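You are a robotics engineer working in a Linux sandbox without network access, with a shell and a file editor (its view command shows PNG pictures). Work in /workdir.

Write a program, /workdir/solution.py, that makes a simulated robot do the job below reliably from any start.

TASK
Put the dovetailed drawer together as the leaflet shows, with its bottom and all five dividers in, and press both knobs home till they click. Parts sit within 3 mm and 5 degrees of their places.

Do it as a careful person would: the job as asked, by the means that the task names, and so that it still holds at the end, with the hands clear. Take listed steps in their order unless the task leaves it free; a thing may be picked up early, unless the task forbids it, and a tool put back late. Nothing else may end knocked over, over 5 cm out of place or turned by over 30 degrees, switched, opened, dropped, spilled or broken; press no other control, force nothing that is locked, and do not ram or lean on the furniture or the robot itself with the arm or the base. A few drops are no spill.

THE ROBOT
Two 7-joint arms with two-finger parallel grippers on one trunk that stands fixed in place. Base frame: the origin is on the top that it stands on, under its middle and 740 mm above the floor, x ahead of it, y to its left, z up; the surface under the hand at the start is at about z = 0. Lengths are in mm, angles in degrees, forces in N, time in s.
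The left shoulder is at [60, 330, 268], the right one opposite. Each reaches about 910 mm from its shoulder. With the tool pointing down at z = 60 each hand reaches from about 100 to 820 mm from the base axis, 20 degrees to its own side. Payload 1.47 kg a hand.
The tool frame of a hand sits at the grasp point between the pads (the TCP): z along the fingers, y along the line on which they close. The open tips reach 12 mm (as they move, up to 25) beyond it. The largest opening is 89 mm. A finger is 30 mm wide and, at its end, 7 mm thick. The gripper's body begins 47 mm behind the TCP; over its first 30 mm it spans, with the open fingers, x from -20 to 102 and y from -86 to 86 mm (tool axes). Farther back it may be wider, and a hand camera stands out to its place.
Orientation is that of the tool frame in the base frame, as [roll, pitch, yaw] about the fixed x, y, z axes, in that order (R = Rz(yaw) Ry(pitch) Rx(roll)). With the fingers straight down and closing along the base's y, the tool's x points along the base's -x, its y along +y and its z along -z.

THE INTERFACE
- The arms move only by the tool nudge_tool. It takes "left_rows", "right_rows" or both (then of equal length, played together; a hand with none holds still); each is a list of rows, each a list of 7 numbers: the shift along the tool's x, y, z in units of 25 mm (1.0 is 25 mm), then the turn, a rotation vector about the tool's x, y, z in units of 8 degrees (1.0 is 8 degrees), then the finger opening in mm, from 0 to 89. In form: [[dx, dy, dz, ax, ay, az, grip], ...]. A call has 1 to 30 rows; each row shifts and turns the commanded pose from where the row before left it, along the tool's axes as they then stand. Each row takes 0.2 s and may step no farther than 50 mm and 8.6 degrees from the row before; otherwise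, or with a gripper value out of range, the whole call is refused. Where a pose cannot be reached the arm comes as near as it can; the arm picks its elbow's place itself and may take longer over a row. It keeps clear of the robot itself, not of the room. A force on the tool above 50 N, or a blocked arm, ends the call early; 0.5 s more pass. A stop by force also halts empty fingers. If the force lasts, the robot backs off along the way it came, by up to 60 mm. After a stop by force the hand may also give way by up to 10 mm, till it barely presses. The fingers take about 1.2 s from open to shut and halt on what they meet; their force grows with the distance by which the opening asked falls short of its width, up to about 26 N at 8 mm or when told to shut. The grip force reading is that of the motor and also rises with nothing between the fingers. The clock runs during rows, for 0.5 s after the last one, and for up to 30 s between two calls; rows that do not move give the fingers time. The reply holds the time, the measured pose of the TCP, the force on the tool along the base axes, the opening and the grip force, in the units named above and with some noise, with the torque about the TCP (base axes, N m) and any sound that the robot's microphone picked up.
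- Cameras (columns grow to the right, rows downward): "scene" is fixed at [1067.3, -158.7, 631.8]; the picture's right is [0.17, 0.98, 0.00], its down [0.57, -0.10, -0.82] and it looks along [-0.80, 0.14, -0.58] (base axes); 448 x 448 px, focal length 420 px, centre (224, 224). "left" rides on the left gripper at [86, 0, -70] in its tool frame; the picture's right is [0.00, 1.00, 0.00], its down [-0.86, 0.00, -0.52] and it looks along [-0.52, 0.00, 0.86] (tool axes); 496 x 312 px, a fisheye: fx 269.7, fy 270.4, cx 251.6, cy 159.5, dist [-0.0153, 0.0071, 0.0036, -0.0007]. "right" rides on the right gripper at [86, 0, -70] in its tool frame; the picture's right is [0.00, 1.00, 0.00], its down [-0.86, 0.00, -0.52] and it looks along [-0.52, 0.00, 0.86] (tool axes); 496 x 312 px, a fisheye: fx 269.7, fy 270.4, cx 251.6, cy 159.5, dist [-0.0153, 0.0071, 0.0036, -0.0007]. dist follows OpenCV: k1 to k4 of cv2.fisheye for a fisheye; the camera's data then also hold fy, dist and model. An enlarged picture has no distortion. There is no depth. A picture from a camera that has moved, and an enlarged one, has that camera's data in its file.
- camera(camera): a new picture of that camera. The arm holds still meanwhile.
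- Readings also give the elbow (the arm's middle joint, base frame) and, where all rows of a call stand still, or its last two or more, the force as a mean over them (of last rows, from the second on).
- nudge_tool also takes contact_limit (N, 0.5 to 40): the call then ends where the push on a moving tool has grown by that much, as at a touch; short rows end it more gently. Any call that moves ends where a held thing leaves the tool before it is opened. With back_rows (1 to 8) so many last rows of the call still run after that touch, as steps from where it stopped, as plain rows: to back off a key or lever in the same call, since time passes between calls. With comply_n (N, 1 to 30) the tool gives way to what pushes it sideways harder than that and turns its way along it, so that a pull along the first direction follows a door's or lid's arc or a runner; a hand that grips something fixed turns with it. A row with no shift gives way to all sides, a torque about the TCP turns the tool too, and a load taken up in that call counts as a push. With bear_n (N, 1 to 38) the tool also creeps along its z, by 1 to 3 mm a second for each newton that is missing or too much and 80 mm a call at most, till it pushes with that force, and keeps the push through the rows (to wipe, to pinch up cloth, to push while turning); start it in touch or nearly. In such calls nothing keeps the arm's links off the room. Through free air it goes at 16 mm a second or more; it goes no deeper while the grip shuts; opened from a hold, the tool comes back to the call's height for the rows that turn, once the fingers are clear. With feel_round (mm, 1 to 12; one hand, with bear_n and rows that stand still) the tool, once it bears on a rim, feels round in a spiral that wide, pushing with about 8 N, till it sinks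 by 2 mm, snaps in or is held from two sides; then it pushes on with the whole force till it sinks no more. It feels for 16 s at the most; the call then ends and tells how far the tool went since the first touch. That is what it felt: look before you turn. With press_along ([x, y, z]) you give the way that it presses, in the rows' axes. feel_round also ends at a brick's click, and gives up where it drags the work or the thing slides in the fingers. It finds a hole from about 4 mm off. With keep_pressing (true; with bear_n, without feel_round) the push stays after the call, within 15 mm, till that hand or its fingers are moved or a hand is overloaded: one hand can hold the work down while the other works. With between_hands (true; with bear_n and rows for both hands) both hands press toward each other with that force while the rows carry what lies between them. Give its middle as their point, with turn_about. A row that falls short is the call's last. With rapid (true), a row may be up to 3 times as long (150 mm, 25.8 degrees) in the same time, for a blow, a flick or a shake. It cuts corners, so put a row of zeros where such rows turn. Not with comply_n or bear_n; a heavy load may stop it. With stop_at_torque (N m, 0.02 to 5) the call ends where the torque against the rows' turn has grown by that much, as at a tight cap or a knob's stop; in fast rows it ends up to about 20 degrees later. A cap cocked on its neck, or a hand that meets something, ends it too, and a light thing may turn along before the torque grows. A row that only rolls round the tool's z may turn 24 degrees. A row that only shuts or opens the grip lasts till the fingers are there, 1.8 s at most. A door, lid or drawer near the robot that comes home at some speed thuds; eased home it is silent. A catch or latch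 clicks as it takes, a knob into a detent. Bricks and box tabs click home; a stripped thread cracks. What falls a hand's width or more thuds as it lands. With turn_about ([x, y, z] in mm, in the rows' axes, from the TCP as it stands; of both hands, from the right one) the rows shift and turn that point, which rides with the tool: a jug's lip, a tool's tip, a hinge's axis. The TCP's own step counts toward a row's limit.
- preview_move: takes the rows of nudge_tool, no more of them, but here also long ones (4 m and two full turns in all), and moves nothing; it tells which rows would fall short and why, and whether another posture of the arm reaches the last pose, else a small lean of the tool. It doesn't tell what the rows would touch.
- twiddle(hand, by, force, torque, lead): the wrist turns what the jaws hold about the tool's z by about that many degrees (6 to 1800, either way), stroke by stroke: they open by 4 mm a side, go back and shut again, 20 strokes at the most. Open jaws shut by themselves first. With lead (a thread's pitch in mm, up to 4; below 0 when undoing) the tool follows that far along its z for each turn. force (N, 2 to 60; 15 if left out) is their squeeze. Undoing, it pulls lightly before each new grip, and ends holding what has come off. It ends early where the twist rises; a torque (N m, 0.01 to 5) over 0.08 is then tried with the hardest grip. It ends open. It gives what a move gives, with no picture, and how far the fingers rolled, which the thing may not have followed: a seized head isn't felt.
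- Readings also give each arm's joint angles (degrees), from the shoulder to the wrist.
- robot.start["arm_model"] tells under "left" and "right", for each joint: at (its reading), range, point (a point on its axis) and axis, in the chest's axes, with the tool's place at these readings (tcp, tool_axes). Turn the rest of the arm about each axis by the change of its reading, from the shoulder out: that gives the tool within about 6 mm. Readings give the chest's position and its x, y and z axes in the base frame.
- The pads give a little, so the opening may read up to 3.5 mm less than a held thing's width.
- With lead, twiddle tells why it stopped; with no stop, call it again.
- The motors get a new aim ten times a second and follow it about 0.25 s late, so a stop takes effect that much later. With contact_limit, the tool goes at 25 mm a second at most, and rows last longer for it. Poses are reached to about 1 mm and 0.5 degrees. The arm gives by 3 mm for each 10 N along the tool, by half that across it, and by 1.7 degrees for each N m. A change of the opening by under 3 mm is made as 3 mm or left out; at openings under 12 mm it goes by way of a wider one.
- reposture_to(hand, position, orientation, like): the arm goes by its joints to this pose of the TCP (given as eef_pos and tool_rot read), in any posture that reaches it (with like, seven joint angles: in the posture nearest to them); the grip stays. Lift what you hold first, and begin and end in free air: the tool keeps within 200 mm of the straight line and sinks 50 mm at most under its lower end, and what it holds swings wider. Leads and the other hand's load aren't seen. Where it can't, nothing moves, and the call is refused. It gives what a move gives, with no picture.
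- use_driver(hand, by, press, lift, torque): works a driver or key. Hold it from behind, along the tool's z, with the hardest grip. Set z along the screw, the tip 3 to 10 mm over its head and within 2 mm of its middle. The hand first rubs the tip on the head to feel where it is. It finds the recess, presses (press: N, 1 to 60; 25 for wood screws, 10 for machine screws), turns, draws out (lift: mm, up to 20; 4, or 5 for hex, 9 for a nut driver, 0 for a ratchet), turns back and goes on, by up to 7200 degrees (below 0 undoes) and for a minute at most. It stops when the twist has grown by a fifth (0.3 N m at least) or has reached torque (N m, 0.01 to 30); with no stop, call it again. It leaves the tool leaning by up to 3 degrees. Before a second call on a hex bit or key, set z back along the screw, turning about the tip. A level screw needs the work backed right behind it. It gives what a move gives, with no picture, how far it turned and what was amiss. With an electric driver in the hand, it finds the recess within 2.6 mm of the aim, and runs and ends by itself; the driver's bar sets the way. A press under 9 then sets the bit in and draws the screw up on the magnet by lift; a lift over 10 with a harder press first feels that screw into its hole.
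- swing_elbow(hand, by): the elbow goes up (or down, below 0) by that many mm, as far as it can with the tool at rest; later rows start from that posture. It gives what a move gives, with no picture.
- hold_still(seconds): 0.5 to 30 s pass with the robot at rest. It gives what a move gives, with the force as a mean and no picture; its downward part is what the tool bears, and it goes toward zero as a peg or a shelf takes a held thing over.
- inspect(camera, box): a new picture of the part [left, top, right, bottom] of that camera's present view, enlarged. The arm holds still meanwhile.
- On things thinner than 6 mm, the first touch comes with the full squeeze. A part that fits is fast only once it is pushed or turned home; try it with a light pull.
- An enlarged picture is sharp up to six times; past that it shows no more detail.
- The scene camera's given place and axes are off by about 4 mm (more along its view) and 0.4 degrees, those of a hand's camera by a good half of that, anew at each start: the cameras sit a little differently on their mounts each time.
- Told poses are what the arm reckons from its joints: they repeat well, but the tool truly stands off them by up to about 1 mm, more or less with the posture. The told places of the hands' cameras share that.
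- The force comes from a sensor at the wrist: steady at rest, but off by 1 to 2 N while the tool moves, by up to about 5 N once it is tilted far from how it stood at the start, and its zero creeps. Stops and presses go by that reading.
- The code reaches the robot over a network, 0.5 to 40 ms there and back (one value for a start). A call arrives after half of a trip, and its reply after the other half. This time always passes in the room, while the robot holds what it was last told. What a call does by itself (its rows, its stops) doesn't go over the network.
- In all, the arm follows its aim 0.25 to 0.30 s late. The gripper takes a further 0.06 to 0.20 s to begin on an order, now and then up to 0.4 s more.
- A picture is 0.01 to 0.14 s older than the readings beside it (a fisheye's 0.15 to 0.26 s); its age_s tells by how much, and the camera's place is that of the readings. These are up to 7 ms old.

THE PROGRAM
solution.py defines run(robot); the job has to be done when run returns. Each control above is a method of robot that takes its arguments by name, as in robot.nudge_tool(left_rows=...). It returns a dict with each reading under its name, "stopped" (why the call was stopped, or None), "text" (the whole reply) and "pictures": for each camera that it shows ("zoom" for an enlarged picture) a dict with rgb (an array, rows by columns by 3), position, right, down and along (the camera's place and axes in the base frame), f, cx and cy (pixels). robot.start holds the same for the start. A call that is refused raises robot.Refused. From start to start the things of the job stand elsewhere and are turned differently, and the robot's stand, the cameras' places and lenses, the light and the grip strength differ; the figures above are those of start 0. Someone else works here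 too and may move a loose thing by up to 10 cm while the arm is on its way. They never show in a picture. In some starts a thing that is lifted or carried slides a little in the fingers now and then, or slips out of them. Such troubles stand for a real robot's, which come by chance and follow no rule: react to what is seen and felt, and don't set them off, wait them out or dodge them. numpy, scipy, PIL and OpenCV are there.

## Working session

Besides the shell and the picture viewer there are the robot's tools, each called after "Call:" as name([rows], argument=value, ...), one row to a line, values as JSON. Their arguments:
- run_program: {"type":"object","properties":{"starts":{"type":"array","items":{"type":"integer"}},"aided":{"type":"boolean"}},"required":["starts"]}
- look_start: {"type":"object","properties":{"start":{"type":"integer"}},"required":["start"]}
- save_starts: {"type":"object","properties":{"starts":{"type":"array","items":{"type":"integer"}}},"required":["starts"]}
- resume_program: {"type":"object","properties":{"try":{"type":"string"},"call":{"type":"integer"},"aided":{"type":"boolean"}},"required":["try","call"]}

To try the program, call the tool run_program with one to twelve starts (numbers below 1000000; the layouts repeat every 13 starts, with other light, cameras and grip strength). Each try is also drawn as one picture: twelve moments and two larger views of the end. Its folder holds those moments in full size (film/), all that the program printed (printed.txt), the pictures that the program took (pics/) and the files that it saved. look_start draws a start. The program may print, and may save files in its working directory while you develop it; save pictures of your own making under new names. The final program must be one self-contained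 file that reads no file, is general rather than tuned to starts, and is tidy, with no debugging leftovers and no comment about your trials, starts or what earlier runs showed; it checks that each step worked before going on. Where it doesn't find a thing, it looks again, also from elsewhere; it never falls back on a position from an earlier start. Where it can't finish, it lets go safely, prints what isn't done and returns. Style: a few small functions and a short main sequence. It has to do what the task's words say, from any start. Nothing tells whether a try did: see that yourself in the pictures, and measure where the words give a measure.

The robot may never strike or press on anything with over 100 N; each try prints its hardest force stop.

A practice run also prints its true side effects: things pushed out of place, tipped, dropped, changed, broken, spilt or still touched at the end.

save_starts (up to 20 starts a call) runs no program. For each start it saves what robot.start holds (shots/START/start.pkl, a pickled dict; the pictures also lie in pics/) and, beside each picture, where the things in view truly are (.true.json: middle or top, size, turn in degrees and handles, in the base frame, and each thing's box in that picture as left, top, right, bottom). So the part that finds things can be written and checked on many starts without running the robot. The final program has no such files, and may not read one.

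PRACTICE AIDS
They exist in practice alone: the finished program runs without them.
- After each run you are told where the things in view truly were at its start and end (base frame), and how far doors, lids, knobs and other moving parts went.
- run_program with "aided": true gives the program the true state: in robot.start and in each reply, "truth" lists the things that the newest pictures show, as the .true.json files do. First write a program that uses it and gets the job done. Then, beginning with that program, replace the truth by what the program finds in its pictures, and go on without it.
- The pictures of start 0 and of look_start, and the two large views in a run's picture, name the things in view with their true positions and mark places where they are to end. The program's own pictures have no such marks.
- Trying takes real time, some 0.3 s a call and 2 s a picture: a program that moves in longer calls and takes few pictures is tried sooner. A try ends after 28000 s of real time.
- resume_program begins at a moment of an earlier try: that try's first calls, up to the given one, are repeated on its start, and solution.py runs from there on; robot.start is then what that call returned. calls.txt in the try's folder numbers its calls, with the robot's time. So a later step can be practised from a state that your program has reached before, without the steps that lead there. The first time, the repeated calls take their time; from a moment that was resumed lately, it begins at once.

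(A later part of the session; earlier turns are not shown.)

```bash
cd /workdir; cat src/a_geom.py src/b_parts.py src/c_vision.py
```

```text
from collections import namedtuple
from contextlib import contextmanager
from itertools import product

import cv2
import numpy as np
from scipy import ndimage
from scipy.spatial.transform import Rotation

inv = np.linalg.inv
norm = np.linalg.norm


class Trouble(Exception):
    """A step did not work."""


# ---------------------------------------------------------------- poses (4 x 4, mm and degrees)

def pose(x=0.0, y=0.0, z=0.0, rx=0.0, ry=0.0, rz=0.0):
    T = np.eye(4)
    T[:3, :3] = Rotation.from_euler("xyz", [rx, ry, rz], degrees=True).as_matrix()
    T[:3, 3] = x, y, z
    return T


def apply(T, points):
    return np.asarray(points, float) @ T[:3, :3].T + T[:3, 3]


def raised(T, height):
    return pose(z=height) @ T


def turn_of(R):
    return Rotation.from_matrix(R).as_rotvec()


def yaw_of(T):
    return np.degrees(np.arctan2(T[1, 0], T[0, 0]))


def angles_of(T):
    pitch = np.degrees(np.arctan2(-T[2, 0], np.hypot(T[0, 0], T[1, 0])))
    rest = inv(pose(ry=pitch, rz=yaw_of(T))) @ T
    return [float(angle) for angle in (np.degrees(np.arctan2(rest[2, 1], rest[1, 1])), pitch, yaw_of(T))]


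def gap(A, B):
    """Distance and angle between two poses."""
    return norm(A[:3, 3] - B[:3, 3]), np.degrees(norm(turn_of(A[:3, :3].T @ B[:3, :3])))


def between(A, B, step, turn):
    """Poses from A (left out) to B, no farther apart than step and turn."""
    distance, angle = gap(A, B)
    n, spin = max(1, int(np.ceil(max(distance / step, angle / turn)))), turn_of(A[:3, :3].T @ B[:3, :3])
    poses = np.linspace(A, B, n + 1)
    poses[:, :3, :3] = A[:3, :3] @ Rotation.from_rotvec(np.linspace(0 * spin, spin, n + 1)).as_matrix()
    return list(poses[1:])


DOWN = pose(ry=180)  # the tool pointing down, its camera looking along x


# ---------------------------------------------------------------- the parts
# A board has x along it, y through it and z up, from the middle of its lower edge.

class Body:
    """A rigid thing: edges to see it by, boxes that it fills, and its pose on a parent body."""

    def __init__(self, name, size=None, edges=(), boxes=(), local=None, parent=None):
        self.name, self.size, self.parent = name, size, parent
        self.local = np.eye(4) if local is None else local
        self.pivot = np.eye(4)  # its pose in the axes in which it is likely to shift and turn
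        self.middle = np.array([0, 0, size[2] / 2 if size else 0])
        self.boxes = np.reshape(boxes, (-1, 2, 3)).astype(float)
        self.points, self.tangents = np.zeros((0, 3)), np.zeros((0, 3))
        for a, b in np.array(edges, float):
            n = int(norm(b - a) / (5 if norm(b - a) > 20 else 1.7))
            self.points = np.vstack([self.points, a + (np.arange(n)[:, None] + 1) / (n + 1) * (b - a)])
            self.tangents = np.vstack([self.tangents, np.tile((b - a) / norm(b - a), (n, 1))])

    def world(self, fixed=()):
        T = fixed[self] if self in fixed else self.local
        return T if self.parent is None else self.parent.world(fixed) @ T

    def attach(self, parent):
        """Ride on another body from now on, without moving."""
        self.local = self.world() if parent is None else inv(parent.world()) @ self.world()
        self.parent = parent

    def rides(self, other):
        return self is other or self.parent is not None and self.parent.rides(other)

    def corners(self):
        return np.array(list(product(*self.boxes[0].T)))

    def outline(self, eye):
        return self.points, self.tangents


class Knob(Body):
    """A turned knob: x along its axis toward the peg, from the middle of the head's band."""

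    PROFILE = np.array([(-7.5, 4), (-6.3, 8.5), (-3.6, 12.4), (3.4, 12.4), (9.6, 7.1), (12, 7), (15.2, 8.4), (17.5, 8.4),
                        (17.5, 4.85), (27.5, 4.85), (29.5, 3.6)])
    LYING = pose(z=12.9, ry=15.5)

    def __init__(self):
        super().__init__("knob", (59, 25, 25), boxes=[((-5, -8, -8), (4, 8, 8)), ((4, -3, -3), (29, 3, 3))])
        self.pivot, self.middle, self.pressed = self.LYING, np.zeros(3), False
        self.points = np.repeat([(-4.0, 0, 0), (12, 0, 0), (27, 0, 0)], 7, axis=0)

    def outline(self, eye):
        """The silhouette as it appears from the eye: of its cones and rims, the points whose rays only graze it."""
        ring = lambda x, r, angle: np.stack(np.broadcast_arrays(x, r * np.cos(angle), r * np.sin(angle)), -1).reshape(-1, 3)
        a, b = self.PROFILE[:-1], self.PROFILE[1:]
        along, radius = np.vstack([a + s * (b - a) for s in (0.2, 0.5, 0.8)]).T
        dx, dr = np.tile((b - a) / norm(b - a, axis=1)[:, None], (3, 1)).T
        lean = (radius * dx + dr * (eye[0] - along)) / (np.hypot(*eye[1:]) * dx + 1e-9)
        angle = np.arctan2(eye[2], eye[1]) + np.outer([1, -1], np.arccos(np.clip(lean, -1, 1)))
        around = np.linspace(0, 2 * np.pi, 36, endpoint=False)[:, None]
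        points = np.vstack([ring(along, radius, angle), ring(*self.PROFILE.T, around)])
        tangents = np.vstack([ring(dx, dr, angle), ring(0, np.ones(len(self.PROFILE)), around + np.pi / 2)])
        rays = points[:, None] + np.arange(-35, 35, 0.5)[:, None] * ((points - eye) / norm(points - eye, axis=1)[:, None])[:, None]
        depth = np.interp(rays[..., 0], *self.PROFILE.T, left=0, right=0) - norm(rays[..., 1:], axis=2)
        keep = depth.max(1) < 0.06
        return points[keep], tangents[keep]


def loop(points):
    return list(zip(points, points[1:] + points[:1]))


def loft(*levels):
    """The edges of a solid that passes through these (z, outline) levels."""
    rings = [[(x, y, z) for x, y in outline] for z, outline in levels]
    return [edge for ring in rings for edge in loop(ring)] + [edge for a, b in zip(rings, rings[1:]) for edge in zip(a, b)]


def oblong(x, y):
    return [(-x, y), (x, y), (x, -y), (-x, -y)]


def tail(shoulder, end, neck, width):
    return [(shoulder, -neck / 2), (end, -width / 2), (end, width / 2), (shoulder, neck / 2)]


def notch(middle, face, mouth, root, depth):
    """A cut into a face, going toward +x."""
    floor = face - np.sign(face) * depth
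    return [(middle - mouth / 2, face), (middle - root / 2, floor), (middle + root / 2, floor), (middle + mouth / 2, face)]


def make_front():
    sockets = notch(-SIDE_X, 9, 8, 11.8, 8.2) + notch(SIDE_X, 9, 8, 11.8, 8.2)
    outline = [(-116, 9)] + sockets + [(116, 9), (116, -9), (-116, -9)]
    holes = [edge for x in (-HOLE_X, HOLE_X) for edge in
             loop([(x + 5.4 * np.cos(a), -9, HOLE_Z + 5.4 * np.sin(a)) for a in np.arange(8) * np.pi / 4])]
    return Body("front", (232, 18, 62), loft((0, outline), (62, outline)) + holes, [((-116, -9, 0), (116, 9, 62))])


def make_side(name, inner):
    """The tail points to -x; inner is the sign of y on the face with the slots and the groove."""
    y, root = 7 * inner, inner
    cuts = sum((notch(s - SIDE_Y, y, 5.6, 5.6, 3.3) for s in LONG_Y), []) + notch(BACK_Y - SIDE_Y, y, 7.5, 10.3, 6.2)
    outline, full = [(-68, y)] + cuts + [(76, y), (76, -y), (-68, -y)], tail(-68, -76, 7.6, 11.5)
    groove = [(76, y, 7.1), (76, root, 7.1), (76, root, 12.8), (76, y, 12.8), (-68, y, 12.8), (-68, y, 7.1)]
    edges = loft((0, outline), (62, outline)) + loop(groove) + loft((0, tail(-68, -74, 4.6, 7.6)), (8, full), (62, full))
    return Body(name, (152, 14, 62), edges, [((-68, -7, 0), (76, 7, 62)), ((-75.5, -4.5, 5), (-67, 4.5, 62))])


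def make_back():
    edges = loft((0, oblong(89.5, 4.7)), (1.3, oblong(90.8, 6)), (48.7, oblong(90.8, 6)), (50, oblong(89.5, 4.7)))
    for s in (-1, 1):
        thin, full = tail(90.8 * s, 94.5 * s, 4, 5.6), tail(90.8 * s, 96.5 * s, 7, 9.8)
        edges += loft((0, thin), (5, full), (45, full), (50, thin))
    return Body("back", (193, 12, 50), edges, [((-90.8, -6, 1), (90.8, 6, 49)), ((-96.5, -4.3, 5), (96.5, 4.3, 45))])


def make_sheet(name, length, height, slots=(), slot_z=0):
    """A 5 mm board with a bevelled lower edge, and 20 mm slots that open at slot_z."""
    x = length / 2
    edges = loft((0, oblong(x - 1.1, 1.4)), (1.1, oblong(x, 2.5)), (height, oblong(x, 2.5)))
    for wall in [s + d for s in slots for d in (-2.85, 2.85)]:
        edges += loop([(wall, -2.5, slot_z), (wall, 2.5, slot_z), (wall, 2.5, 20), (wall, -2.5, 20)])
    return Body(name, (length, 5, height), edges, [((-x, -2.5, 0.6), (x, 2.5, height))])


def make_rack():
    """The rack, with y toward its far end, and the sheets that stand in it: the bottom, bevel up, then the dividers."""
    rack = Body("rack", (92, 216, 26), boxes=[((-46, -108, 0), (46, 108, 26))])
    sheets = [make_sheet("bottom", 193, 143)] + [make_sheet("long divider", 188, 40, SHORT_X, 40) for _ in LONG_Y]
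    sheets += [make_sheet("short divider", 117, 40, np.subtract(LONG_Y, np.mean(LONG_Y)), 0) for _ in SHORT_X]
    sheets[0].pivot = pose(z=143, rx=180)
    for k, sheet in enumerate(sheets):
        sheet.parent, sheet.local = rack, pose(0, 90 - 36 * k, 12) @ sheet.pivot
    return rack, sheets


# The drawer has x along its front, y to the rear and z up, from the foot of the front's inner face.
SIDE_X, SIDE_Y, BACK_Y, HOLE_X, HOLE_Z = 98, 68, 124, 48, 35
LONG_Y, SHORT_X = (39.3, 78.7), (-45.5, 0, 45.5)


# ---------------------------------------------------------------- seeing

def camera_pose(picture):
    T = pose(*picture["position"])
    T[:3, :3] = Rotation.from_matrix(np.transpose([picture[k] for k in ("right", "down", "along")])).as_matrix()
    return T


class View:
    """A picture, with the camera that took it and the poses that the hands had."""

    def __init__(self, picture, camera, hands):
        self.picture, self.camera, self.hands = picture, camera, hands
        r, g, b = np.log(cv2.GaussianBlur(picture["rgb"].astype(np.float32), (0, 0), 0.7) + 25).transpose(2, 0, 1)
        self.tones = np.dstack([(r + 2 * g + b) / 4, 1.3 * (r - b)])

    def prepare(self, bodies, balls):
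        """Make a wide view fit for searching: note the table's colour and mask the robot's own body."""
        r, _, b = np.log(cv2.GaussianBlur(self.picture["rgb"].astype(np.float32), (0, 0), 0.8) + 8).transpose(2, 0, 1)
        self.redness, own = r - b, self.covered(bodies, 3).astype(np.uint8)
        for centre, radius in balls:
            seen = apply(self.frame(), centre)
            if seen[2] > radius:
                size = self.picture["f"] * np.arcsin(radius / norm(seen))
                cv2.circle(own, self.project([centre])[0].astype(int).tolist(), int(size), 1, -1)
        self.own = own > 0
        counts, edges = np.histogram(self.redness[~self.own], 50, (-0.55, -0.05))
        self.camera.table_tones.append(edges[np.argmax(ndimage.gaussian_filter1d(counts, 3, mode="constant"))])
        return self

    def warmth(self):
        """How much redder than the table top each pixel is; NaN where the robot itself is in the way."""
        return np.where(self.own, np.nan, self.redness - np.median(self.camera.table_tones))

    def covered(self, bodies, margin):
        """The pixels that the boxes of these bodies cover, grown by a margin (mm)."""
        mask, corners = np.zeros(self.tones.shape[:2], np.uint8), np.indices((2, 2, 2)).reshape(3, -1).T
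        for body in bodies:
            for low, high in body.boxes + np.array([[-margin], [margin]]):
                long = np.arange(3) == np.argmax(high - low)
                for k in range(6):
                    piece = low + np.where(long, (corners + k) / 6, corners) * (high - low)
                    if apply(self.frame(body), piece)[:, 2].min() > 5:
                        cv2.fillConvexPoly(mask, cv2.convexHull(np.rint(self.project(piece, body)).astype(np.int32)), 1)
        return mask > 0

    def frame(self, body=None):
        """From the body's axes, or the base's, to the camera's."""
        T = inv(self.camera.world(self.hands))
        return T if body is None else T @ body.world(self.hands)

    def project(self, points, body=None):
        p, (x, y, z) = self.picture, apply(self.frame(body), points).T
        if p.get("model") == "fisheye":
            radius = np.hypot(x, y) + 1e-9
            angle = np.arctan2(radius, z)
            scale = angle * np.polyval([*p["dist"][::-1], 1], np.minimum(angle, 1.3) ** 2) / radius
        else:
            scale = 1 / np.maximum(z, 1e-3)
        return np.stack([p["f"] * x * scale + p["cx"] - 0.5, p.get("fy", p["f"]) * y * scale + p["cy"] - 0.5], -1)

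    def inside(self, pixels, margin=2):
        return ((pixels > margin) & (pixels < np.array(self.tones.shape[1::-1]) - 1 - margin)).all(-1)

    def hidden(self, points, bodies):
        """Which points (base frame) lie behind a box of these bodies."""
        eye, behind = self.camera.world(self.hands)[:3, 3], np.zeros(len(points), bool)
        for body in bodies:
            T = inv(body.world(self.hands))
            start = apply(T, eye)
            ray = apply(T, points) - start + 1e-9
            for low, high in body.boxes:
                t = (np.array([low + 0.3, high - 0.3])[:, None] - start) / ray
                behind |= np.maximum(t.min(0).max(1), 0) < np.minimum(t.max(0).min(1), 1)
        return behind


def sample(image, pixels, border=cv2.BORDER_REPLICATE):
    return cv2.remap(image, pixels.astype(np.float32), None, cv2.INTER_LINEAR, borderMode=border)


class Trace:
    """The visible edge points of one body in one view, and the contrast found across each of them."""

    OFFSETS = np.linspace(-1, 1, 61)

    def __init__(self, view, body, bodies, reach):
        self.view, self.body = view, body
        eye = inv(view.frame(body))[:3, 3]
        points, tangents = body.outline(eye)
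        pixels = view.project(points, body)
        along = view.project(points + tangents, body) - pixels
        per_mm = view.picture["f"] / norm(points - eye, axis=1)
        keep = view.inside(pixels, 4) & (norm(along, axis=1) > 0.15 * per_mm)
        keep[keep] = ~view.hidden(apply(body.world(view.hands), points[keep]), bodies)
        self.points, self.pixels, self.per_mm = points[keep], pixels[keep], per_mm[keep]
        self.along = along[keep] / norm(along[keep], axis=1)[:, None]
        self.across = self.along[:, ::-1] * (1, -1)
        self.span = np.maximum(reach * self.per_mm, 2.5)

    def contrast(self):
        line = self.pixels[:, None] + (self.span[:, None] * self.OFFSETS)[..., None] * self.across[:, None]
        step = (np.maximum(self.span / 30, 0.7)[:, None] * self.across)[:, None]
        change = sum(sample(self.view.tones, line + side + step) - sample(self.view.tones, line + side - step)
                     for side in (self.along[:, None], -self.along[:, None]))
        return norm(change, axis=2) * self.view.inside(line)

    def shift(self):
        """How far the points now lie from where they were traced, in spans."""
        return ((self.view.project(self.points, self.body) - self.pixels) * self.across).sum(1) / self.span


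def vote(contrast, slopes, start):
    """The step of the unknowns that lays the most points on edges, by a random search."""
    moving = slopes.any(1)
    if not moving.any():
        return 0
    rng, rows, slopes = np.random.default_rng(0), np.arange(moving.sum()), slopes[moving]
    worth = np.pad(contrast[moving] / (contrast[moving] + 0.25), ((0, 0), (1, 1)))
    best = np.zeros(len(start))
    for spread in (1.5, 1, 1, 0.3):
        shape = (700, len(start))
        steps = best + rng.normal(size=shape) * spread * 0.1 ** rng.integers(0, 3, shape)
        steps[0] = best
        cells = np.clip(np.rint(steps @ slopes.T * 30).astype(int) + 31, 0, 62)
        best = steps[np.argmax(worth[rows, cells].mean(1) - 0.004 * ((steps + start) ** 2).sum(1))]
    return best


def settle(contrast, slopes, start, span, per_mm):
    """The step of the unknowns that best lays the points on the nearest strong edges."""
    peak = np.argmax(contrast[:, 1:-1] * (contrast[:, 1:-1] >= np.maximum(contrast[:, 2:], contrast[:, :-2]))
                     * np.exp(-Trace.OFFSETS[1:-1] ** 2 * 1.5), 1) + 1
    strength, found = contrast[np.arange(len(peak)), peak], Trace.OFFSETS[peak] * span
    slopes, step = slopes * span[:, None], np.zeros(len(start))
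    noise = np.hypot(0.5, 0.15 * per_mm)
    for width in (4, 2, 1.5, 1.5):
        weight = strength ** 2 / (strength ** 2 + 0.02) / (1 + ((found - slopes @ step) / noise / width) ** 2) ** 2
        pull = slopes.T * weight / noise ** 2 / 4
        step = np.linalg.solve(pull @ slopes + np.eye(len(start)), pull @ found - start)
    return step, (strength > 0.1) & (abs(found - slopes @ step) < 2 * noise)


def fit(views, bodies, free, search=0, shown=None):
    """Shift the free bodies till the edges of the shown ones lie on the pictures' edges.

    free gives for each body how unsure its six coordinates are; search is how far (mm) to look first.
    Returns for each shown body which of its visible edge points were found.
    """
    shown = shown or [b for b in bodies if any(b.rides(f) for f in free) and len(b.points)]
    origin = {b: b.local for b in free}
    unsure = np.array(list(free.values()), float)

    def place(x):
        moves = unsure.copy()
        moves[unsure > 0] *= x
        for body, move in zip(free, moves):
            body.local = origin[body] @ inv(body.pivot) @ pose(*move) @ body.pivot

    x = np.zeros((unsure > 0).sum())
    for reach in ([search, search, search / 3] if search else []) + [2, 1.2, 0.8]:
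        traces = [t for t in (Trace(v, b, bodies, reach) for v in views for b in shown) if len(t.points)]
        if not traces:
            return {b: np.zeros(0, bool) for b in shown}
        contrast, slopes = np.vstack([t.contrast() for t in traces]), []
        for nudge in 0.05 * np.eye(len(x)):
            place(x + nudge)
            slopes.append(np.hstack([t.shift() for t in traces]) / 0.05)
        if reach > 2:
            for mine in (np.nonzero(unsure)[0] == k for k in range(len(free))):
                x[mine] += vote(contrast, np.transpose(slopes)[:, mine], x[mine])
        else:
            step, found = settle(contrast, np.transpose(slopes), x, np.hstack([t.span for t in traces]),
                                 np.hstack([t.per_mm for t in traces]))
            x = x + step
        place(x)
    owner = np.hstack([[shown.index(t.body)] * len(t.points) for t in traces])
    return {b: found[owner == i] for i, b in enumerate(shown)}


def share(found):
    return found.sum() / max(len(found), 20)


def weight(found):
    """The evidence for a fit: the edge points found against those missed."""
    return (found - 0.45).sum()


def untwist(views, bodies, part):
    """Find a part that has turned far between the fingers."""
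    best, start = (0.7, part.local), part.local
    for angle in (7, -7, 14, -14, 21, -21, 28, -28, 35, -35, 42, -42):
        part.local = start @ inv(part.pivot) @ pose(ry=angle) @ part.pivot
        best = max(best, (share(fit(views, bodies, {part: (3, 1, 3, 0.3, 3, 0.3)}, 8)[part]), part.local), key=lambda b: b[0])
    part.local = best[1]


def refit(views, bodies, free, search, held=None):
    """Fit, and search farther where a free body is seen badly. Returns the share of each body's edges that was found."""
    before, found = [b.local for b in free], fit(views, bodies, free, search)
    poor = [b for b in found if (b in free or b.name == "front") and len(found[b]) > 20 and share(found[b]) < 0.7]
    if poor:
        first = [b.local for b in free]
        for body, local in zip(free, before):
            body.local = local
        if held in poor:
            untwist(views, bodies, held)
        fit(views, bodies, {b: np.multiply(free[b], 3 if any(p.rides(b) for p in poor) else 1) for b in free}, 12)
        second = fit(views, bodies, free, 3)
        if sum(map(weight, second.values())) > sum(map(weight, found.values())) + 10:
            found = second
        else:
            for body, local in zip(free, first):
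                body.local = local
    return {b: share(found[b]) for b in found}
```

```bash
cd /workdir; cat src/d_chain.py src/e_arm.py src/f_ground.py src/g_cell.py
```

```text
# ---------------------------------------------------------------- the arms

class Chain:
    """Kinematics of one arm; angles in degrees, any number of postures at once."""

    def __init__(self, model, chest):
        self.range = np.array(model["range"])
        self.zero = np.array(model["at"])
        self.axis = np.array(model["axis"]) / norm(model["axis"], axis=1)[:, None]
        self.point = np.array(model["point"]) + chest
        self.tool = pose(*(model["tcp"] + chest))
        self.tool[:3, :3] = Rotation.from_matrix(np.transpose(model["tool_axes"])).as_matrix()
        M = self.links(np.zeros((1, 7)))[0]
        self.axis = np.einsum("jab,jb->ja", M[:7, :3, :3], self.axis)
        self.point = np.einsum("jab,jb->ja", M[:7, :3, :3], self.point) + M[:7, :3, 3]
        self.tool, self.zero = M[7], np.zeros(7)

    def links(self, q):
        """How each of the seven links has moved from the zero posture, then the tool's pose."""
        a = np.radians(q - self.zero)[..., None, None]
        K = np.cross(np.eye(3), self.axis[:, None, :])
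        S = np.tile(np.eye(4), (len(q), 8, 1, 1))
        S[:, :7, :3, :3] += np.sin(a) * K + (1 - np.cos(a)) * (K @ K)
        S[:, :7, :3, 3] = self.point - np.einsum("njab,jb->nja", S[:, :7, :3, :3], self.point)
        S[:, 7] = self.tool
        for j in range(1, 8):
            S[:, j] = S[:, j - 1] @ S[:, j]
        return S

    def solve(self, T, q, steps=40):
        """Postures near q that put the tool at T, and which of them do."""
        for _ in range(steps):
            M = self.links(q)
            tcp = M[:, 7]
            miss = np.hstack([(T[..., :3, 3] - tcp[:, :3, 3]) / 300,
                              turn_of(T[..., :3, :3] @ tcp[:, :3, :3].transpose(0, 2, 1))])
            size = norm(miss, axis=1)
            axis = np.einsum("njab,jb->nja", M[:, :7, :3, :3], self.axis)
            point = np.einsum("njab,jb->nja", M[:, :7, :3, :3], self.point) + M[:, :7, :3, 3]
            J = np.concatenate([np.cross(axis, tcp[:, None, :3, 3] - point) / 300, axis], axis=2)
            ease = np.radians(np.clip(q, self.range[:, 0] + 12, self.range[:, 1] - 12) - q) * 0.3
            want = miss * np.minimum(1, 0.4 / (size + 1e-9))[:, None] - np.einsum("nja,nj->na", J, ease)
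            gain = np.linalg.solve(J.transpose(0, 2, 1) @ J + 2e-4 * np.eye(6), want[..., None])
            q = np.clip(q + np.degrees((J @ gain)[..., 0] + ease), *self.range.T)
        return q, size < 2e-3

    def seeds(self, T):
        """A spread of elbow-up postures that face T."""
        d = T[:3, 3] - 200 * T[:3, 2] - self.point[0]
        facing = np.degrees(np.arctan2(d[1], d[0])) * self.axis[0, 2]
        return np.array([[facing - swing, -20, swing, 130, roll, 70, wrist] for swing in (-90, -40, 0, 40, 90)
                         for roll in (-70, 0, 70) for wrist in (-120, 0, 120)], float)

    def strain(self, q):
        """How awkward postures are: near a stop, wrist straight, or elbow swung far out."""
        margin = np.minimum(q - self.range[:, 0], self.range[:, 1] - q)
        stops = 4 * np.maximum(0, 1 - margin / 20) ** 2 + np.maximum(0, 5 - margin) ** 2
        return (stops.sum(1) + np.maximum(0, 1 - abs(q[:, 5]) / 25) ** 2 * 2
                + (q[:, 2] / 90) ** 2 + (q[:, 4] / 150) ** 2 + (np.maximum(0, abs(q[:, 1]) - 50) / 40) ** 2)


def tip_reach(opening):
    """How far the fingertips reach beyond the TCP."""
    return np.interp(opening, (25, 40, 60, 89), (25, 24.1, 20.8, 12.4))


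def hand_shape(opening):
    """Balls (x, y, z, radius) and boxes that cover a hand, in its tool frame."""
    y, tip, knuckle = opening / 2, tip_reach(opening), np.interp(opening, (0, 36, 89), (44, 60, 79))
    balls = [(0, 0, -70, 24), (86, 0, -70, 24), (55, 0, -95, 24), (-55, 0, -110, 24)]
    boxes = [((-22, -52, -150), (22, 52, -47))]
    for s in (-1, 1):
        balls += [(x, s * (y + out), tip - z, r) for x in (-10, 0, 10) for out, z, r in ((3.5, 4, 4), (6, 16, 7), (6, 29, 7))]
        balls += [(0, s * (y + 12), tip - 46, 14), (0, s * (y + 26), tip - 63, 14), (0, s * knuckle, -43 - y ** 2 / 73, 12)]
        balls += [(-9, s * 39, -60, 15), (9, s * 39, -60, 15), (0, s * 30, -75, 24), (0, s * 15, -105, 42)]
        boxes += [np.sort([(-17, s * (y - 1.5), tip + 2), (17, s * (y + 10), tip - 42)], 0),
                  np.sort([(-12, s * y, tip - 4), (12, s * (y + 17), -50)], 0)]
    return np.array(balls), np.array(boxes)


def spacing(a, b):
    """All distances between two stacks of point sets."""
    return np.sqrt(abs((a ** 2).sum(2)[:, :, None] - 2 * a @ b.transpose(0, 2, 1) + (b ** 2).sum(2)[:, None]))


AWAY = pose(120, 0, 40)  # a step out of the narrow places between the shoulders


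class Arm:
    """One arm with its hand and camera: its readings, its moves and what they would run into."""

    def __init__(self, cell, name):
        start = cell.robot.start
        self.cell, self.name, self.hand = cell, name, Body(name)
        self.held, self.home, self.watching, self.clicked, self.refused = None, None, False, False, []
        self.chain = Chain(start["arm_model"][name], np.array(start["chest position"]))
        self.read(start)
        self.aim, self.grip = self.hand.local, min(89, self.opening)
        self.mount = inv(self.hand.local) @ camera_pose(start["pictures"][name])
        self.camera = Body("camera", local=self.mount, parent=self.hand)
        self.camera.table_tones = []
        self.witness = Body("witness", parent=self.camera)  # the camera as it stands for the other arm's reckoning
        _, shoulder, upper, elbow, _, wrist, flange = self.chain.point
        aside, bend = np.array([0, 1.0, 0]), flange - (0, 0, 97)
        tubes = [(0, shoulder * (1, 1, 0.2), shoulder, 62, 4), (1, shoulder + 60 * aside, shoulder + (0, 30, 70), 58, 2),
                 (1, shoulder + (0, 0, 140), upper, 58, 3), (2, upper, elbow, 62, 2), (3, elbow, wrist, 55, 6),
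                 (3, elbow + 75 * aside, elbow + (-50, 50, 70), 52, 2), (4, wrist, wrist + 40 * aside, 48, 2),
                 (5, bend, flange, 50, 3)]
        self.link = np.array([link for link, _, _, _, n in tubes for _ in range(n)])
        self.tubes = np.array([(*p, r) for _, a, b, r, n in tubes for p in np.linspace(a, b, n)])

    def read(self, reply):
        get = lambda key: np.array(reply[f"{self.name}_{key}"])
        self.hand.local = pose(*get("eef_pos"), *get("tool_rot"))
        self.q, self.opening = get("joint angles"), float(get("opening"))
        self.force, self.torque = get("ft_force"), 1000 * get("ft_torque")
        self.hand.boxes = hand_shape(self.opening)[1]

    @property
    def other(self):
        return next(arm for arm in self.cell.arms if arm is not self)

    def balls(self, q, opening, load=None):
        """Centres and radii of balls that cover the arm in each posture, with the part that it carries."""
        hand = hand_shape(opening)[0]
        if load is not None:
            hand = np.vstack([hand, np.insert(apply(load.local, load.points[::7]), 3, 3, axis=1)])
        balls = np.vstack([self.tubes, hand])
        M = self.chain.links(q)[:, np.r_[self.link, [7] * len(hand)]]
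        return np.einsum("nbij,bj->nbi", M[..., :3, :3], balls[:, :3]) + M[..., :3, 3], balls[:, 3]

    def clash(self, q, opening, load=None, bodies=None, other_q=None, margin=0, swung=True):
        """How deeply each posture runs into things; 0 where it is clear. A swing keeps farther from the robot itself."""
        centres, radii = self.balls(q, opening, load)
        base, base_radii, centres, radii = centres[:, :6], radii[:6], centres[:, 6:], radii[6:]
        room = np.full(centres.shape[:2], 1e3)
        for body in self.cell.bodies if bodies is None else bodies:
            if body.rides(self.hand) or body is self.other.hand:
                continue
            local = apply(inv(body.world()), centres)
            for low, high in body.boxes:
                out = np.maximum(low - local, local - high)
                room = np.minimum(room, norm(np.maximum(out, 0), axis=2) + np.minimum(out.max(2), 0))
        theirs, sizes = self.other.balls(np.array([self.other.q if other_q is None else other_q]), self.other.opening)
        own, far = np.minimum((spacing(centres, theirs) - sizes - 17).min(2), norm(centres[..., :2], axis=2) - 20), len(self.tubes) - 9
        own[:, far:] = np.minimum(own[:, far:], (spacing(centres[:, far:], base) - base_radii - 8).min(2))
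        return ((np.maximum(radii + margin - room, 0) ** 2).sum(1) / 25 + np.maximum(radii + 35 * swung - own, 0).max(1) ** 2 / 4
                + self.cell.ground.risk(centres, radii + margin))

    def plan(self, poses, opening, **scene):
        """The cost and the postures of the best way to lead the tool through these poses, to one that it can swing to."""
        q, ok = self.chain.solve(poses[0], np.vstack([self.chain.seeds(poses[0]), self.q]))
        q, path, worst, best = q[ok], [], 0, (1e4, None)
        legs = [[poses[0]] + [T for A, B in zip(poses, poses[1:]) for T in between(A, B, 50, 15)]]
        for leg in legs + [between(poses[-1], AWAY @ poses[-1], 50, 15)] * (len(poses) > 1) if ok.any() else ():
            for T in leg:
                q, ok = self.chain.solve(T, q, 6)
                worst = np.maximum(worst, 1e4 * ~ok + self.chain.strain(q) + self.clash(q, opening, swung=False, **scene))
                path.append(q)
            cost = np.maximum(worst, self.clash(q, opening, **scene)) + sum(60 * (abs(q - bad).max(1) < 25) for bad in self.refused)
            k = np.argmin(cost + abs(q - self.q).max(1) / 400)
            if best[1] is None or cost[k] < best[0] - 5:
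                best = cost[k], np.array(path)[:, k]
            if best[0] < worst.min() + 5:
                break
        return best

    def route(self, goal, attempt=0):
        """Postures to pass through, straight in the joints, to come to the goal clear of everything; or None."""
        def cost(ways):
            along = np.linspace(0, 1, 12)[:, None]
            q = (ways[:, :-1, None] * (1 - along) + ways[:, 1:, None] * along).reshape(-1, 7)
            clash = self.clash(q, self.opening, self.held, margin=12).reshape(len(ways), -1)
            excess = np.maximum(clash - np.linspace(clash[:, 0], clash[:, -1], clash.shape[1]).T, 0).max(1)
            strain = self.chain.strain(q).reshape(len(ways), -1).mean(1)
            return excess + strain + norm(np.diff(ways, axis=1), axis=2).sum(1) / 150, excess

        way, rng = np.linspace(self.q, goal, 4), np.random.default_rng(attempt)
        way[1:3] += (self.home - way[1:3] + rng.normal(size=7) * 10) * attempt / 2
        for spread in (15, 30, 20, 50, 10, 30, 10, 20):
            if cost(way[None])[1][0] < 2:
                break
            ways = np.tile(way, (40, 1, 1))
            ways[1:, 1:3] += (rng.normal(size=(39, 1, 7)) + rng.normal(size=(39, 2, 7)) / 2) * spread * rng.random((39, 1, 1))
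            ways = np.clip(ways, *self.chain.range.T)
            way = ways[np.argmin(cost(ways)[0])]
        if cost(way[None])[1][0] < 25 * (1 + attempt):
            return way[[0, -1]] if np.allclose(way, np.linspace(self.q, goal, 4)) else way

    def swing(self, goal):
        """Go by the joints to a posture; where the robot refuses a leg, try another route. Returns whether it got there."""
        self.watching, away = False, self.chain.solve(AWAY @ self.aim, self.q[None], 10)[0][0]
        if np.subtract(*self.clash(np.array([self.q, away]), self.opening, bodies=[])) > 15:
            self.move(AWAY @ self.aim)
        for attempt in range(3):
            way, leg = self.route(goal, attempt), 30 if attempt else 70
            if way is not None and all(self.take_posture(q) for a, b in zip(way, way[1:])
                                       for q in np.linspace(a, b, int(abs(b - a).max() // leg) + 2)[1:]):
                return True
        self.refused = self.refused[-3:] + [goal]
        return False

    def take_posture(self, q):
        T = self.chain.links(q[None])[0, 7]
        try:
            reply = self.cell.call("reposture_to", hand=self.name, position=T[:3, 3].tolist(),
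                                   orientation=angles_of(T), like=q.tolist())
        except self.cell.robot.Refused:
            return False
        self.aim = self.hand.local if reply["stopped"] else T
        self.check_hold()
        if reply["stopped"]:
            raise Trouble(f"the {self.name} arm was stopped: {reply['stopped']}")
        return True

    def move(self, *poses, step=30, turn=6, grip=None, wait=0, **options):
        """Lead the tool straight through these poses. Returns False if a touch ended the move."""
        self.grip = self.grip if grip is None else grip
        path = [self.aim] + [T for A, B in zip((self.aim, *poses), poses) for T in between(A, B, step, turn)]
        path += path[-1:] * wait
        shifts = [inv(A) @ B for A, B in zip(path, path[1:])]
        rows = [[*(S[:3, 3] / 25).tolist(), *(np.degrees(turn_of(S[:3, :3])) / 8).tolist(), self.grip] for S in shifts]
        for first in range(0, len(rows), 30):
            reply = self.cell.call("nudge_tool", **{f"{self.name}_rows": rows[first:first + 30]}, **options)
            goal = path[min(first + 30, len(rows))]
            self.clicked |= any(sound in str(reply.get("heard")) for sound in ("snap", "click"))
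            stopped = reply["stopped"] or gap(goal, self.hand.local)[0] > 12
            self.aim = self.hand.local if stopped or "bear_n" in options else goal
            self.check_hold()
            if stopped:
                return False
        return True

    def check_hold(self):
        if self.held and self.opening < 1.5:
            part, self.held = self.held, None
            part.attach(None)
            raise Trouble(f"the {part.name} has slipped out of the {self.name} hand")

    def steer(self, T, point=(0, 0, 0), along=(0, 0, 1)):
        """Go to a pose, till a point of the tool is on the line through its place. Returns the offset of the aim."""
        offset = np.zeros(3)
        for tolerance in (0.4, 0.5, 0.6, 0.7, 0.8, 0.8):
            self.move(pose(*offset) @ T, step=15, turn=3)
            miss = apply(T, point) - apply(self.hand.local, point)
            if norm(np.cross(miss, along)) < tolerance:
                break
            offset = np.clip(offset + 0.5 * miss, -1.5, 1.5)
        return self.aim @ inv(T)

    def look(self, *spots, camera=None):
        """Views from the hand's camera: the whole picture, and an enlarged one for each (point, width) in it."""
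        def view(picture):
            hands = {self.hand: camera_pose(picture) @ inv(self.mount), self.other.hand: self.other.hand.local}
            return View(picture, camera or self.camera, hands)

        self.cell.call("hold_still", seconds=0.5)
        views = [view(self.cell.robot.camera(camera=self.name)["pictures"][self.name])]
        whole, frame = views[0], np.array(views[0].tones.shape[1::-1])
        for point, width in (spot for spot in spots if whole.inside(whole.project([spot[0]]), -20)[0]):
            half = np.clip(width / 2 * whole.picture["f"] / norm(apply(whole.frame(), point)), 40, frame[1] / 2)
            middle = np.clip(whole.project([point])[0], half, frame - half)
            box = [*(middle - half).tolist(), *(middle + half).tolist()]
            views.append(view(self.cell.robot.inspect(camera=self.name, box=box)["pictures"]["zoom"]))
        return views

    def scan(self):
        """A wide view to search in."""
        balls = [ball for arm in self.cell.arms for ball in zip(arm.balls(arm.q[None], 0)[0][0], arm.tubes[:, 3] - 5)]
        return self.look()[0].prepare([self.cell.stand, self.hand, self.other.hand], balls)


# ---------------------------------------------------------------- the table and what stands on it

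class Ground:
    """How high things may stand over each spot: a place is empty if the table or the floor shows through it."""

    CELL, TALL = 10, 280
    CORNER = np.array([-300, -800, 0])
    SPOTS = np.stack(np.meshgrid(np.arange(-300, 900, 10), np.arange(-800, 800, 10), 0, indexing="ij"), -1)[:, :, 0]

    def __init__(self, room, views=(), known=()):
        self.height = np.full(self.SPOTS.shape[:2], float(self.TALL))
        top, floor = np.zeros((2, *self.height.shape))
        beside = self.under(known, 18)
        for view in views:
            warmth, behind = view.warmth(), view.covered(known, 7)
            clear, known_clear = (ndimage.binary_opening((warmth < 0.11) | mask, iterations=2) for mask in (False, behind))
            for z in (0, 15, 30, 45, 60, 80, 100, 130, 160, 200, 240):
                empty = self.lookup(view, clear + 0.4 * known_clear, z) > np.where(beside, 0.2, 0.7)
                self.height[empty & (self.height > z)] = z
            top += self.lookup(view, (abs(warmth) < 0.15) | behind, 0)
            floor += self.lookup(view, warmth < -0.28, 0)
        self.table = (top > 0.5) & (floor < 0.5)
        solid = np.arange(0, 420, self.CELL) < self.height[..., None]
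        self.field = self.CELL * (ndimage.distance_transform_edt(~solid) - 0.5
                                  - np.minimum(ndimage.distance_transform_edt(solid), 3))
        around = self.SPOTS[ndimage.binary_dilation(ndimage.binary_opening(self.table, iterations=2), iterations=7)]
        outline = cv2.convexHull(((np.vstack([room, around]) - self.CORNER)[:, 1::-1] / self.CELL).astype(np.int32))
        inside = cv2.fillConvexPoly(np.zeros(top.shape, np.uint8), outline, 1) | (floor > 0.5)
        self.walls = self.CELL * (ndimage.distance_transform_edt(inside) - ndimage.distance_transform_edt(1 - inside))

    def under(self, bodies, margin):
        """The spots that lie under these bodies, or no more than the margin beside them."""
        mask = np.zeros(self.height.shape, bool)
        for body in bodies:
            local = apply(inv(body.world()), self.SPOTS + body.world()[:3, 3] * (0, 0, 1))[..., :2]
            for low, high in body.boxes:
                mask |= ((local > low[:2] - margin) & (local < high[:2] + margin)).all(-1)
        return mask

    def lookup(self, view, image, z):
        pixels = view.project((self.SPOTS + (0, 0, z)).reshape(-1, 3)).reshape(*self.height.shape, 2)
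        return sample(image.astype(np.float32), pixels, cv2.BORDER_CONSTANT)

    def at(self, grid, points):
        cells = np.moveaxis((points - self.CORNER) / self.CELL, -1, 0)[:grid.ndim]
        return ndimage.map_coordinates(grid.astype(float, copy=False), cells, order=1, mode="nearest")

    def risk(self, centres, radii):
        """The cost of balls that reach into places not seen to be empty, or to where a wall may be."""
        room = np.minimum(self.at(self.field, centres), self.at(self.walls, centres))
        return (np.maximum(radii - room, 0) ** 2).sum(-1) / 150


HOPELESS = 300


def looking(spot, yaw, dip=90):
    """The pose of an upright camera at the spot that looks along the yaw, so many degrees downward."""
    return pose(*spot, ry=dip - 90, rz=yaw) @ pose(rx=180, rz=-90)


class Cell:
    """The robot and all that it knows of its table."""

    def __init__(self, robot):
        self.robot = robot
        self.arms = [Arm(self, "left"), Arm(self, "right")]
        self.stand = Body("stand", boxes=[((-70, -44, 0), (80, 44, 130)), ((-22, -22, 0), (22, 22, 900))])
        self.top = Body("table", boxes=[((-2000, -2000, -100), (2000, 2000, -1))])
        self.parts, self.views, self.close_views = [], [], []
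        ring = np.array([(np.cos(a), np.sin(a), 0) for a in np.arange(12) * np.pi / 6])
        self.room = np.vstack([centre + radius * ring for arm in self.arms for centre, radius in
                               ((arm.chain.point[0], 200), (arm.aim[:3, 3], 130), (arm.chain.point[0] + (300, 0, 0), 130))])
        self.ground = Ground(self.room)
        self.choose_homes([(0, 290, 400)])

    @property
    def bodies(self):
        return self.parts + [self.stand, self.top] + [arm.hand for arm in self.arms]

    def call(self, tool, **arguments):
        reply = getattr(self.robot, tool)(**arguments)
        for arm in self.arms:
            arm.read(reply)
        return reply

    def choose_homes(self, places):
        """Give each arm its resting posture: at the first clear one of these (angle outward, reach, height) from its shoulder."""
        for arm, side in zip(self.arms, (1, -1)):
            for angle, reach, height in places:
                T = pose(*arm.chain.point[0, :2], height, rz=side * angle) @ pose(reach) @ DOWN
                cost, path = arm.plan([T], 89, other_q=np.zeros(7), margin=40)
                if cost < 3:
                    break
            arm.home = path[0]

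    def rest(self, arm):
        """Swing an arm to its resting posture, after the other one if that is in the way."""
        home = lambda a: abs(a.q - a.home).max() < 5 or a.swing(a.home)
        if not (home(arm) or home(arm.other) and home(arm)):
            raise Trouble(f"the {arm.name} arm finds no way back")

    def go(self, arm, poses, opening, alone=True, without=None):
        """Swing an arm to the last of these poses, in a posture from which it can go back through them all."""
        if alone and not arm.other.held:
            self.rest(arm.other)
        for _ in range(3):
            cost, path = arm.plan(poses, opening, bodies=[b for b in self.bodies if b is not without])
            if cost < HOPELESS and arm.swing(path[-1]) and (gap(arm.aim, poses[-1])[0] < 10 or arm.move(poses[-1])):
                return
        raise Trouble(f"the {arm.name} arm finds no clear way")

    def gaze(self, arms, target, yaws, dips):
        """Bring the camera of one of these arms to look at a point, best along these yaws. Returns that arm, or None."""
        best = 15, None, None
        for off, dip, distance, roll in product((0, 25, -25, 50, -50), dips, (260, 340), (180, 0)):
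            loss = abs(off) / 15 + (dip != dips[0]) + (distance - 260) / 60
            for arm, yaw in product(arms, yaws) if loss + 1 < best[0] else ():
                camera = looking(target, yaw + off, dip) @ pose(z=-distance, rz=roll) @ pose(rx=-8)
                cost, path = arm.plan([camera @ inv(arm.mount)], 0, margin=20, other_q=None if arm.other.held else arm.other.home)
                if cost + loss < best[0] and (not arm.other.held or arm.route(path[0]) is not None):
                    best = cost + loss, arm, path[0]
        _, arm, posture = best
        if arm:
            if not arm.other.held:
                self.rest(arm.other)
            arm.move(grip=0, wait=1)
            return arm if arm.swing(posture) else None

    def watch(self, arm, target, yaws):
        """Let the other hand's camera look on from the side at a point where this arm is about to work."""
        if self.gaze([arm.other], target, yaws, (30, 45)):
            arm.other.watching, arm.other.witness.local = True, np.eye(4)

    def survey(self):
        """Look down on the table from a net of places, going outward as far as the table is seen to go."""
        spots = [np.array([x, y, 450.0]) for x in (130, 330, 530) for y in range(-600, 700, 200)]
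        self.views, self.close_views, near = [], [], np.indices((15, 15, 1)).reshape(3, -1).T * 10 - (70, 70, 0)
        for arm in sorted(self.arms, key=lambda a: a.aim[2, 3]):
            arm.move(pose(z=max(0, 340 - arm.aim[2, 3])) @ arm.aim, grip=89, wait=1)
            self.views.append(arm.scan())
        self.rest(self.arms[1])
        for arm, side in zip(self.arms, (1, -1)):
            mine = [s for s in spots if s[1] * side >= 0 and norm(s[:2]) > 150]
            while True:
                self.ground = Ground(self.room, self.views, self.parts)
                ready = [s for s in mine if self.ground.at(self.ground.table, s + near).mean() > 0.25]
                if not ready:
                    break
                spot = min(ready, key=lambda s: norm(s - arm.camera.world()[:3, 3]))
                mine = [s for s in mine if s is not spot]
                facing = np.degrees(np.arctan2(*(spot - arm.chain.point[0])[1::-1]))
                plans = [arm.plan([looking(spot, facing + yaw) @ inv(arm.mount)], 89) for yaw in (0, 60, -60, 180)]
                cost, path = min(plans, key=lambda plan: plan[0])
                if cost < 12 and arm.swing(path[0]):
                    self.views.append(arm.scan())
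            self.rest(arm)
```

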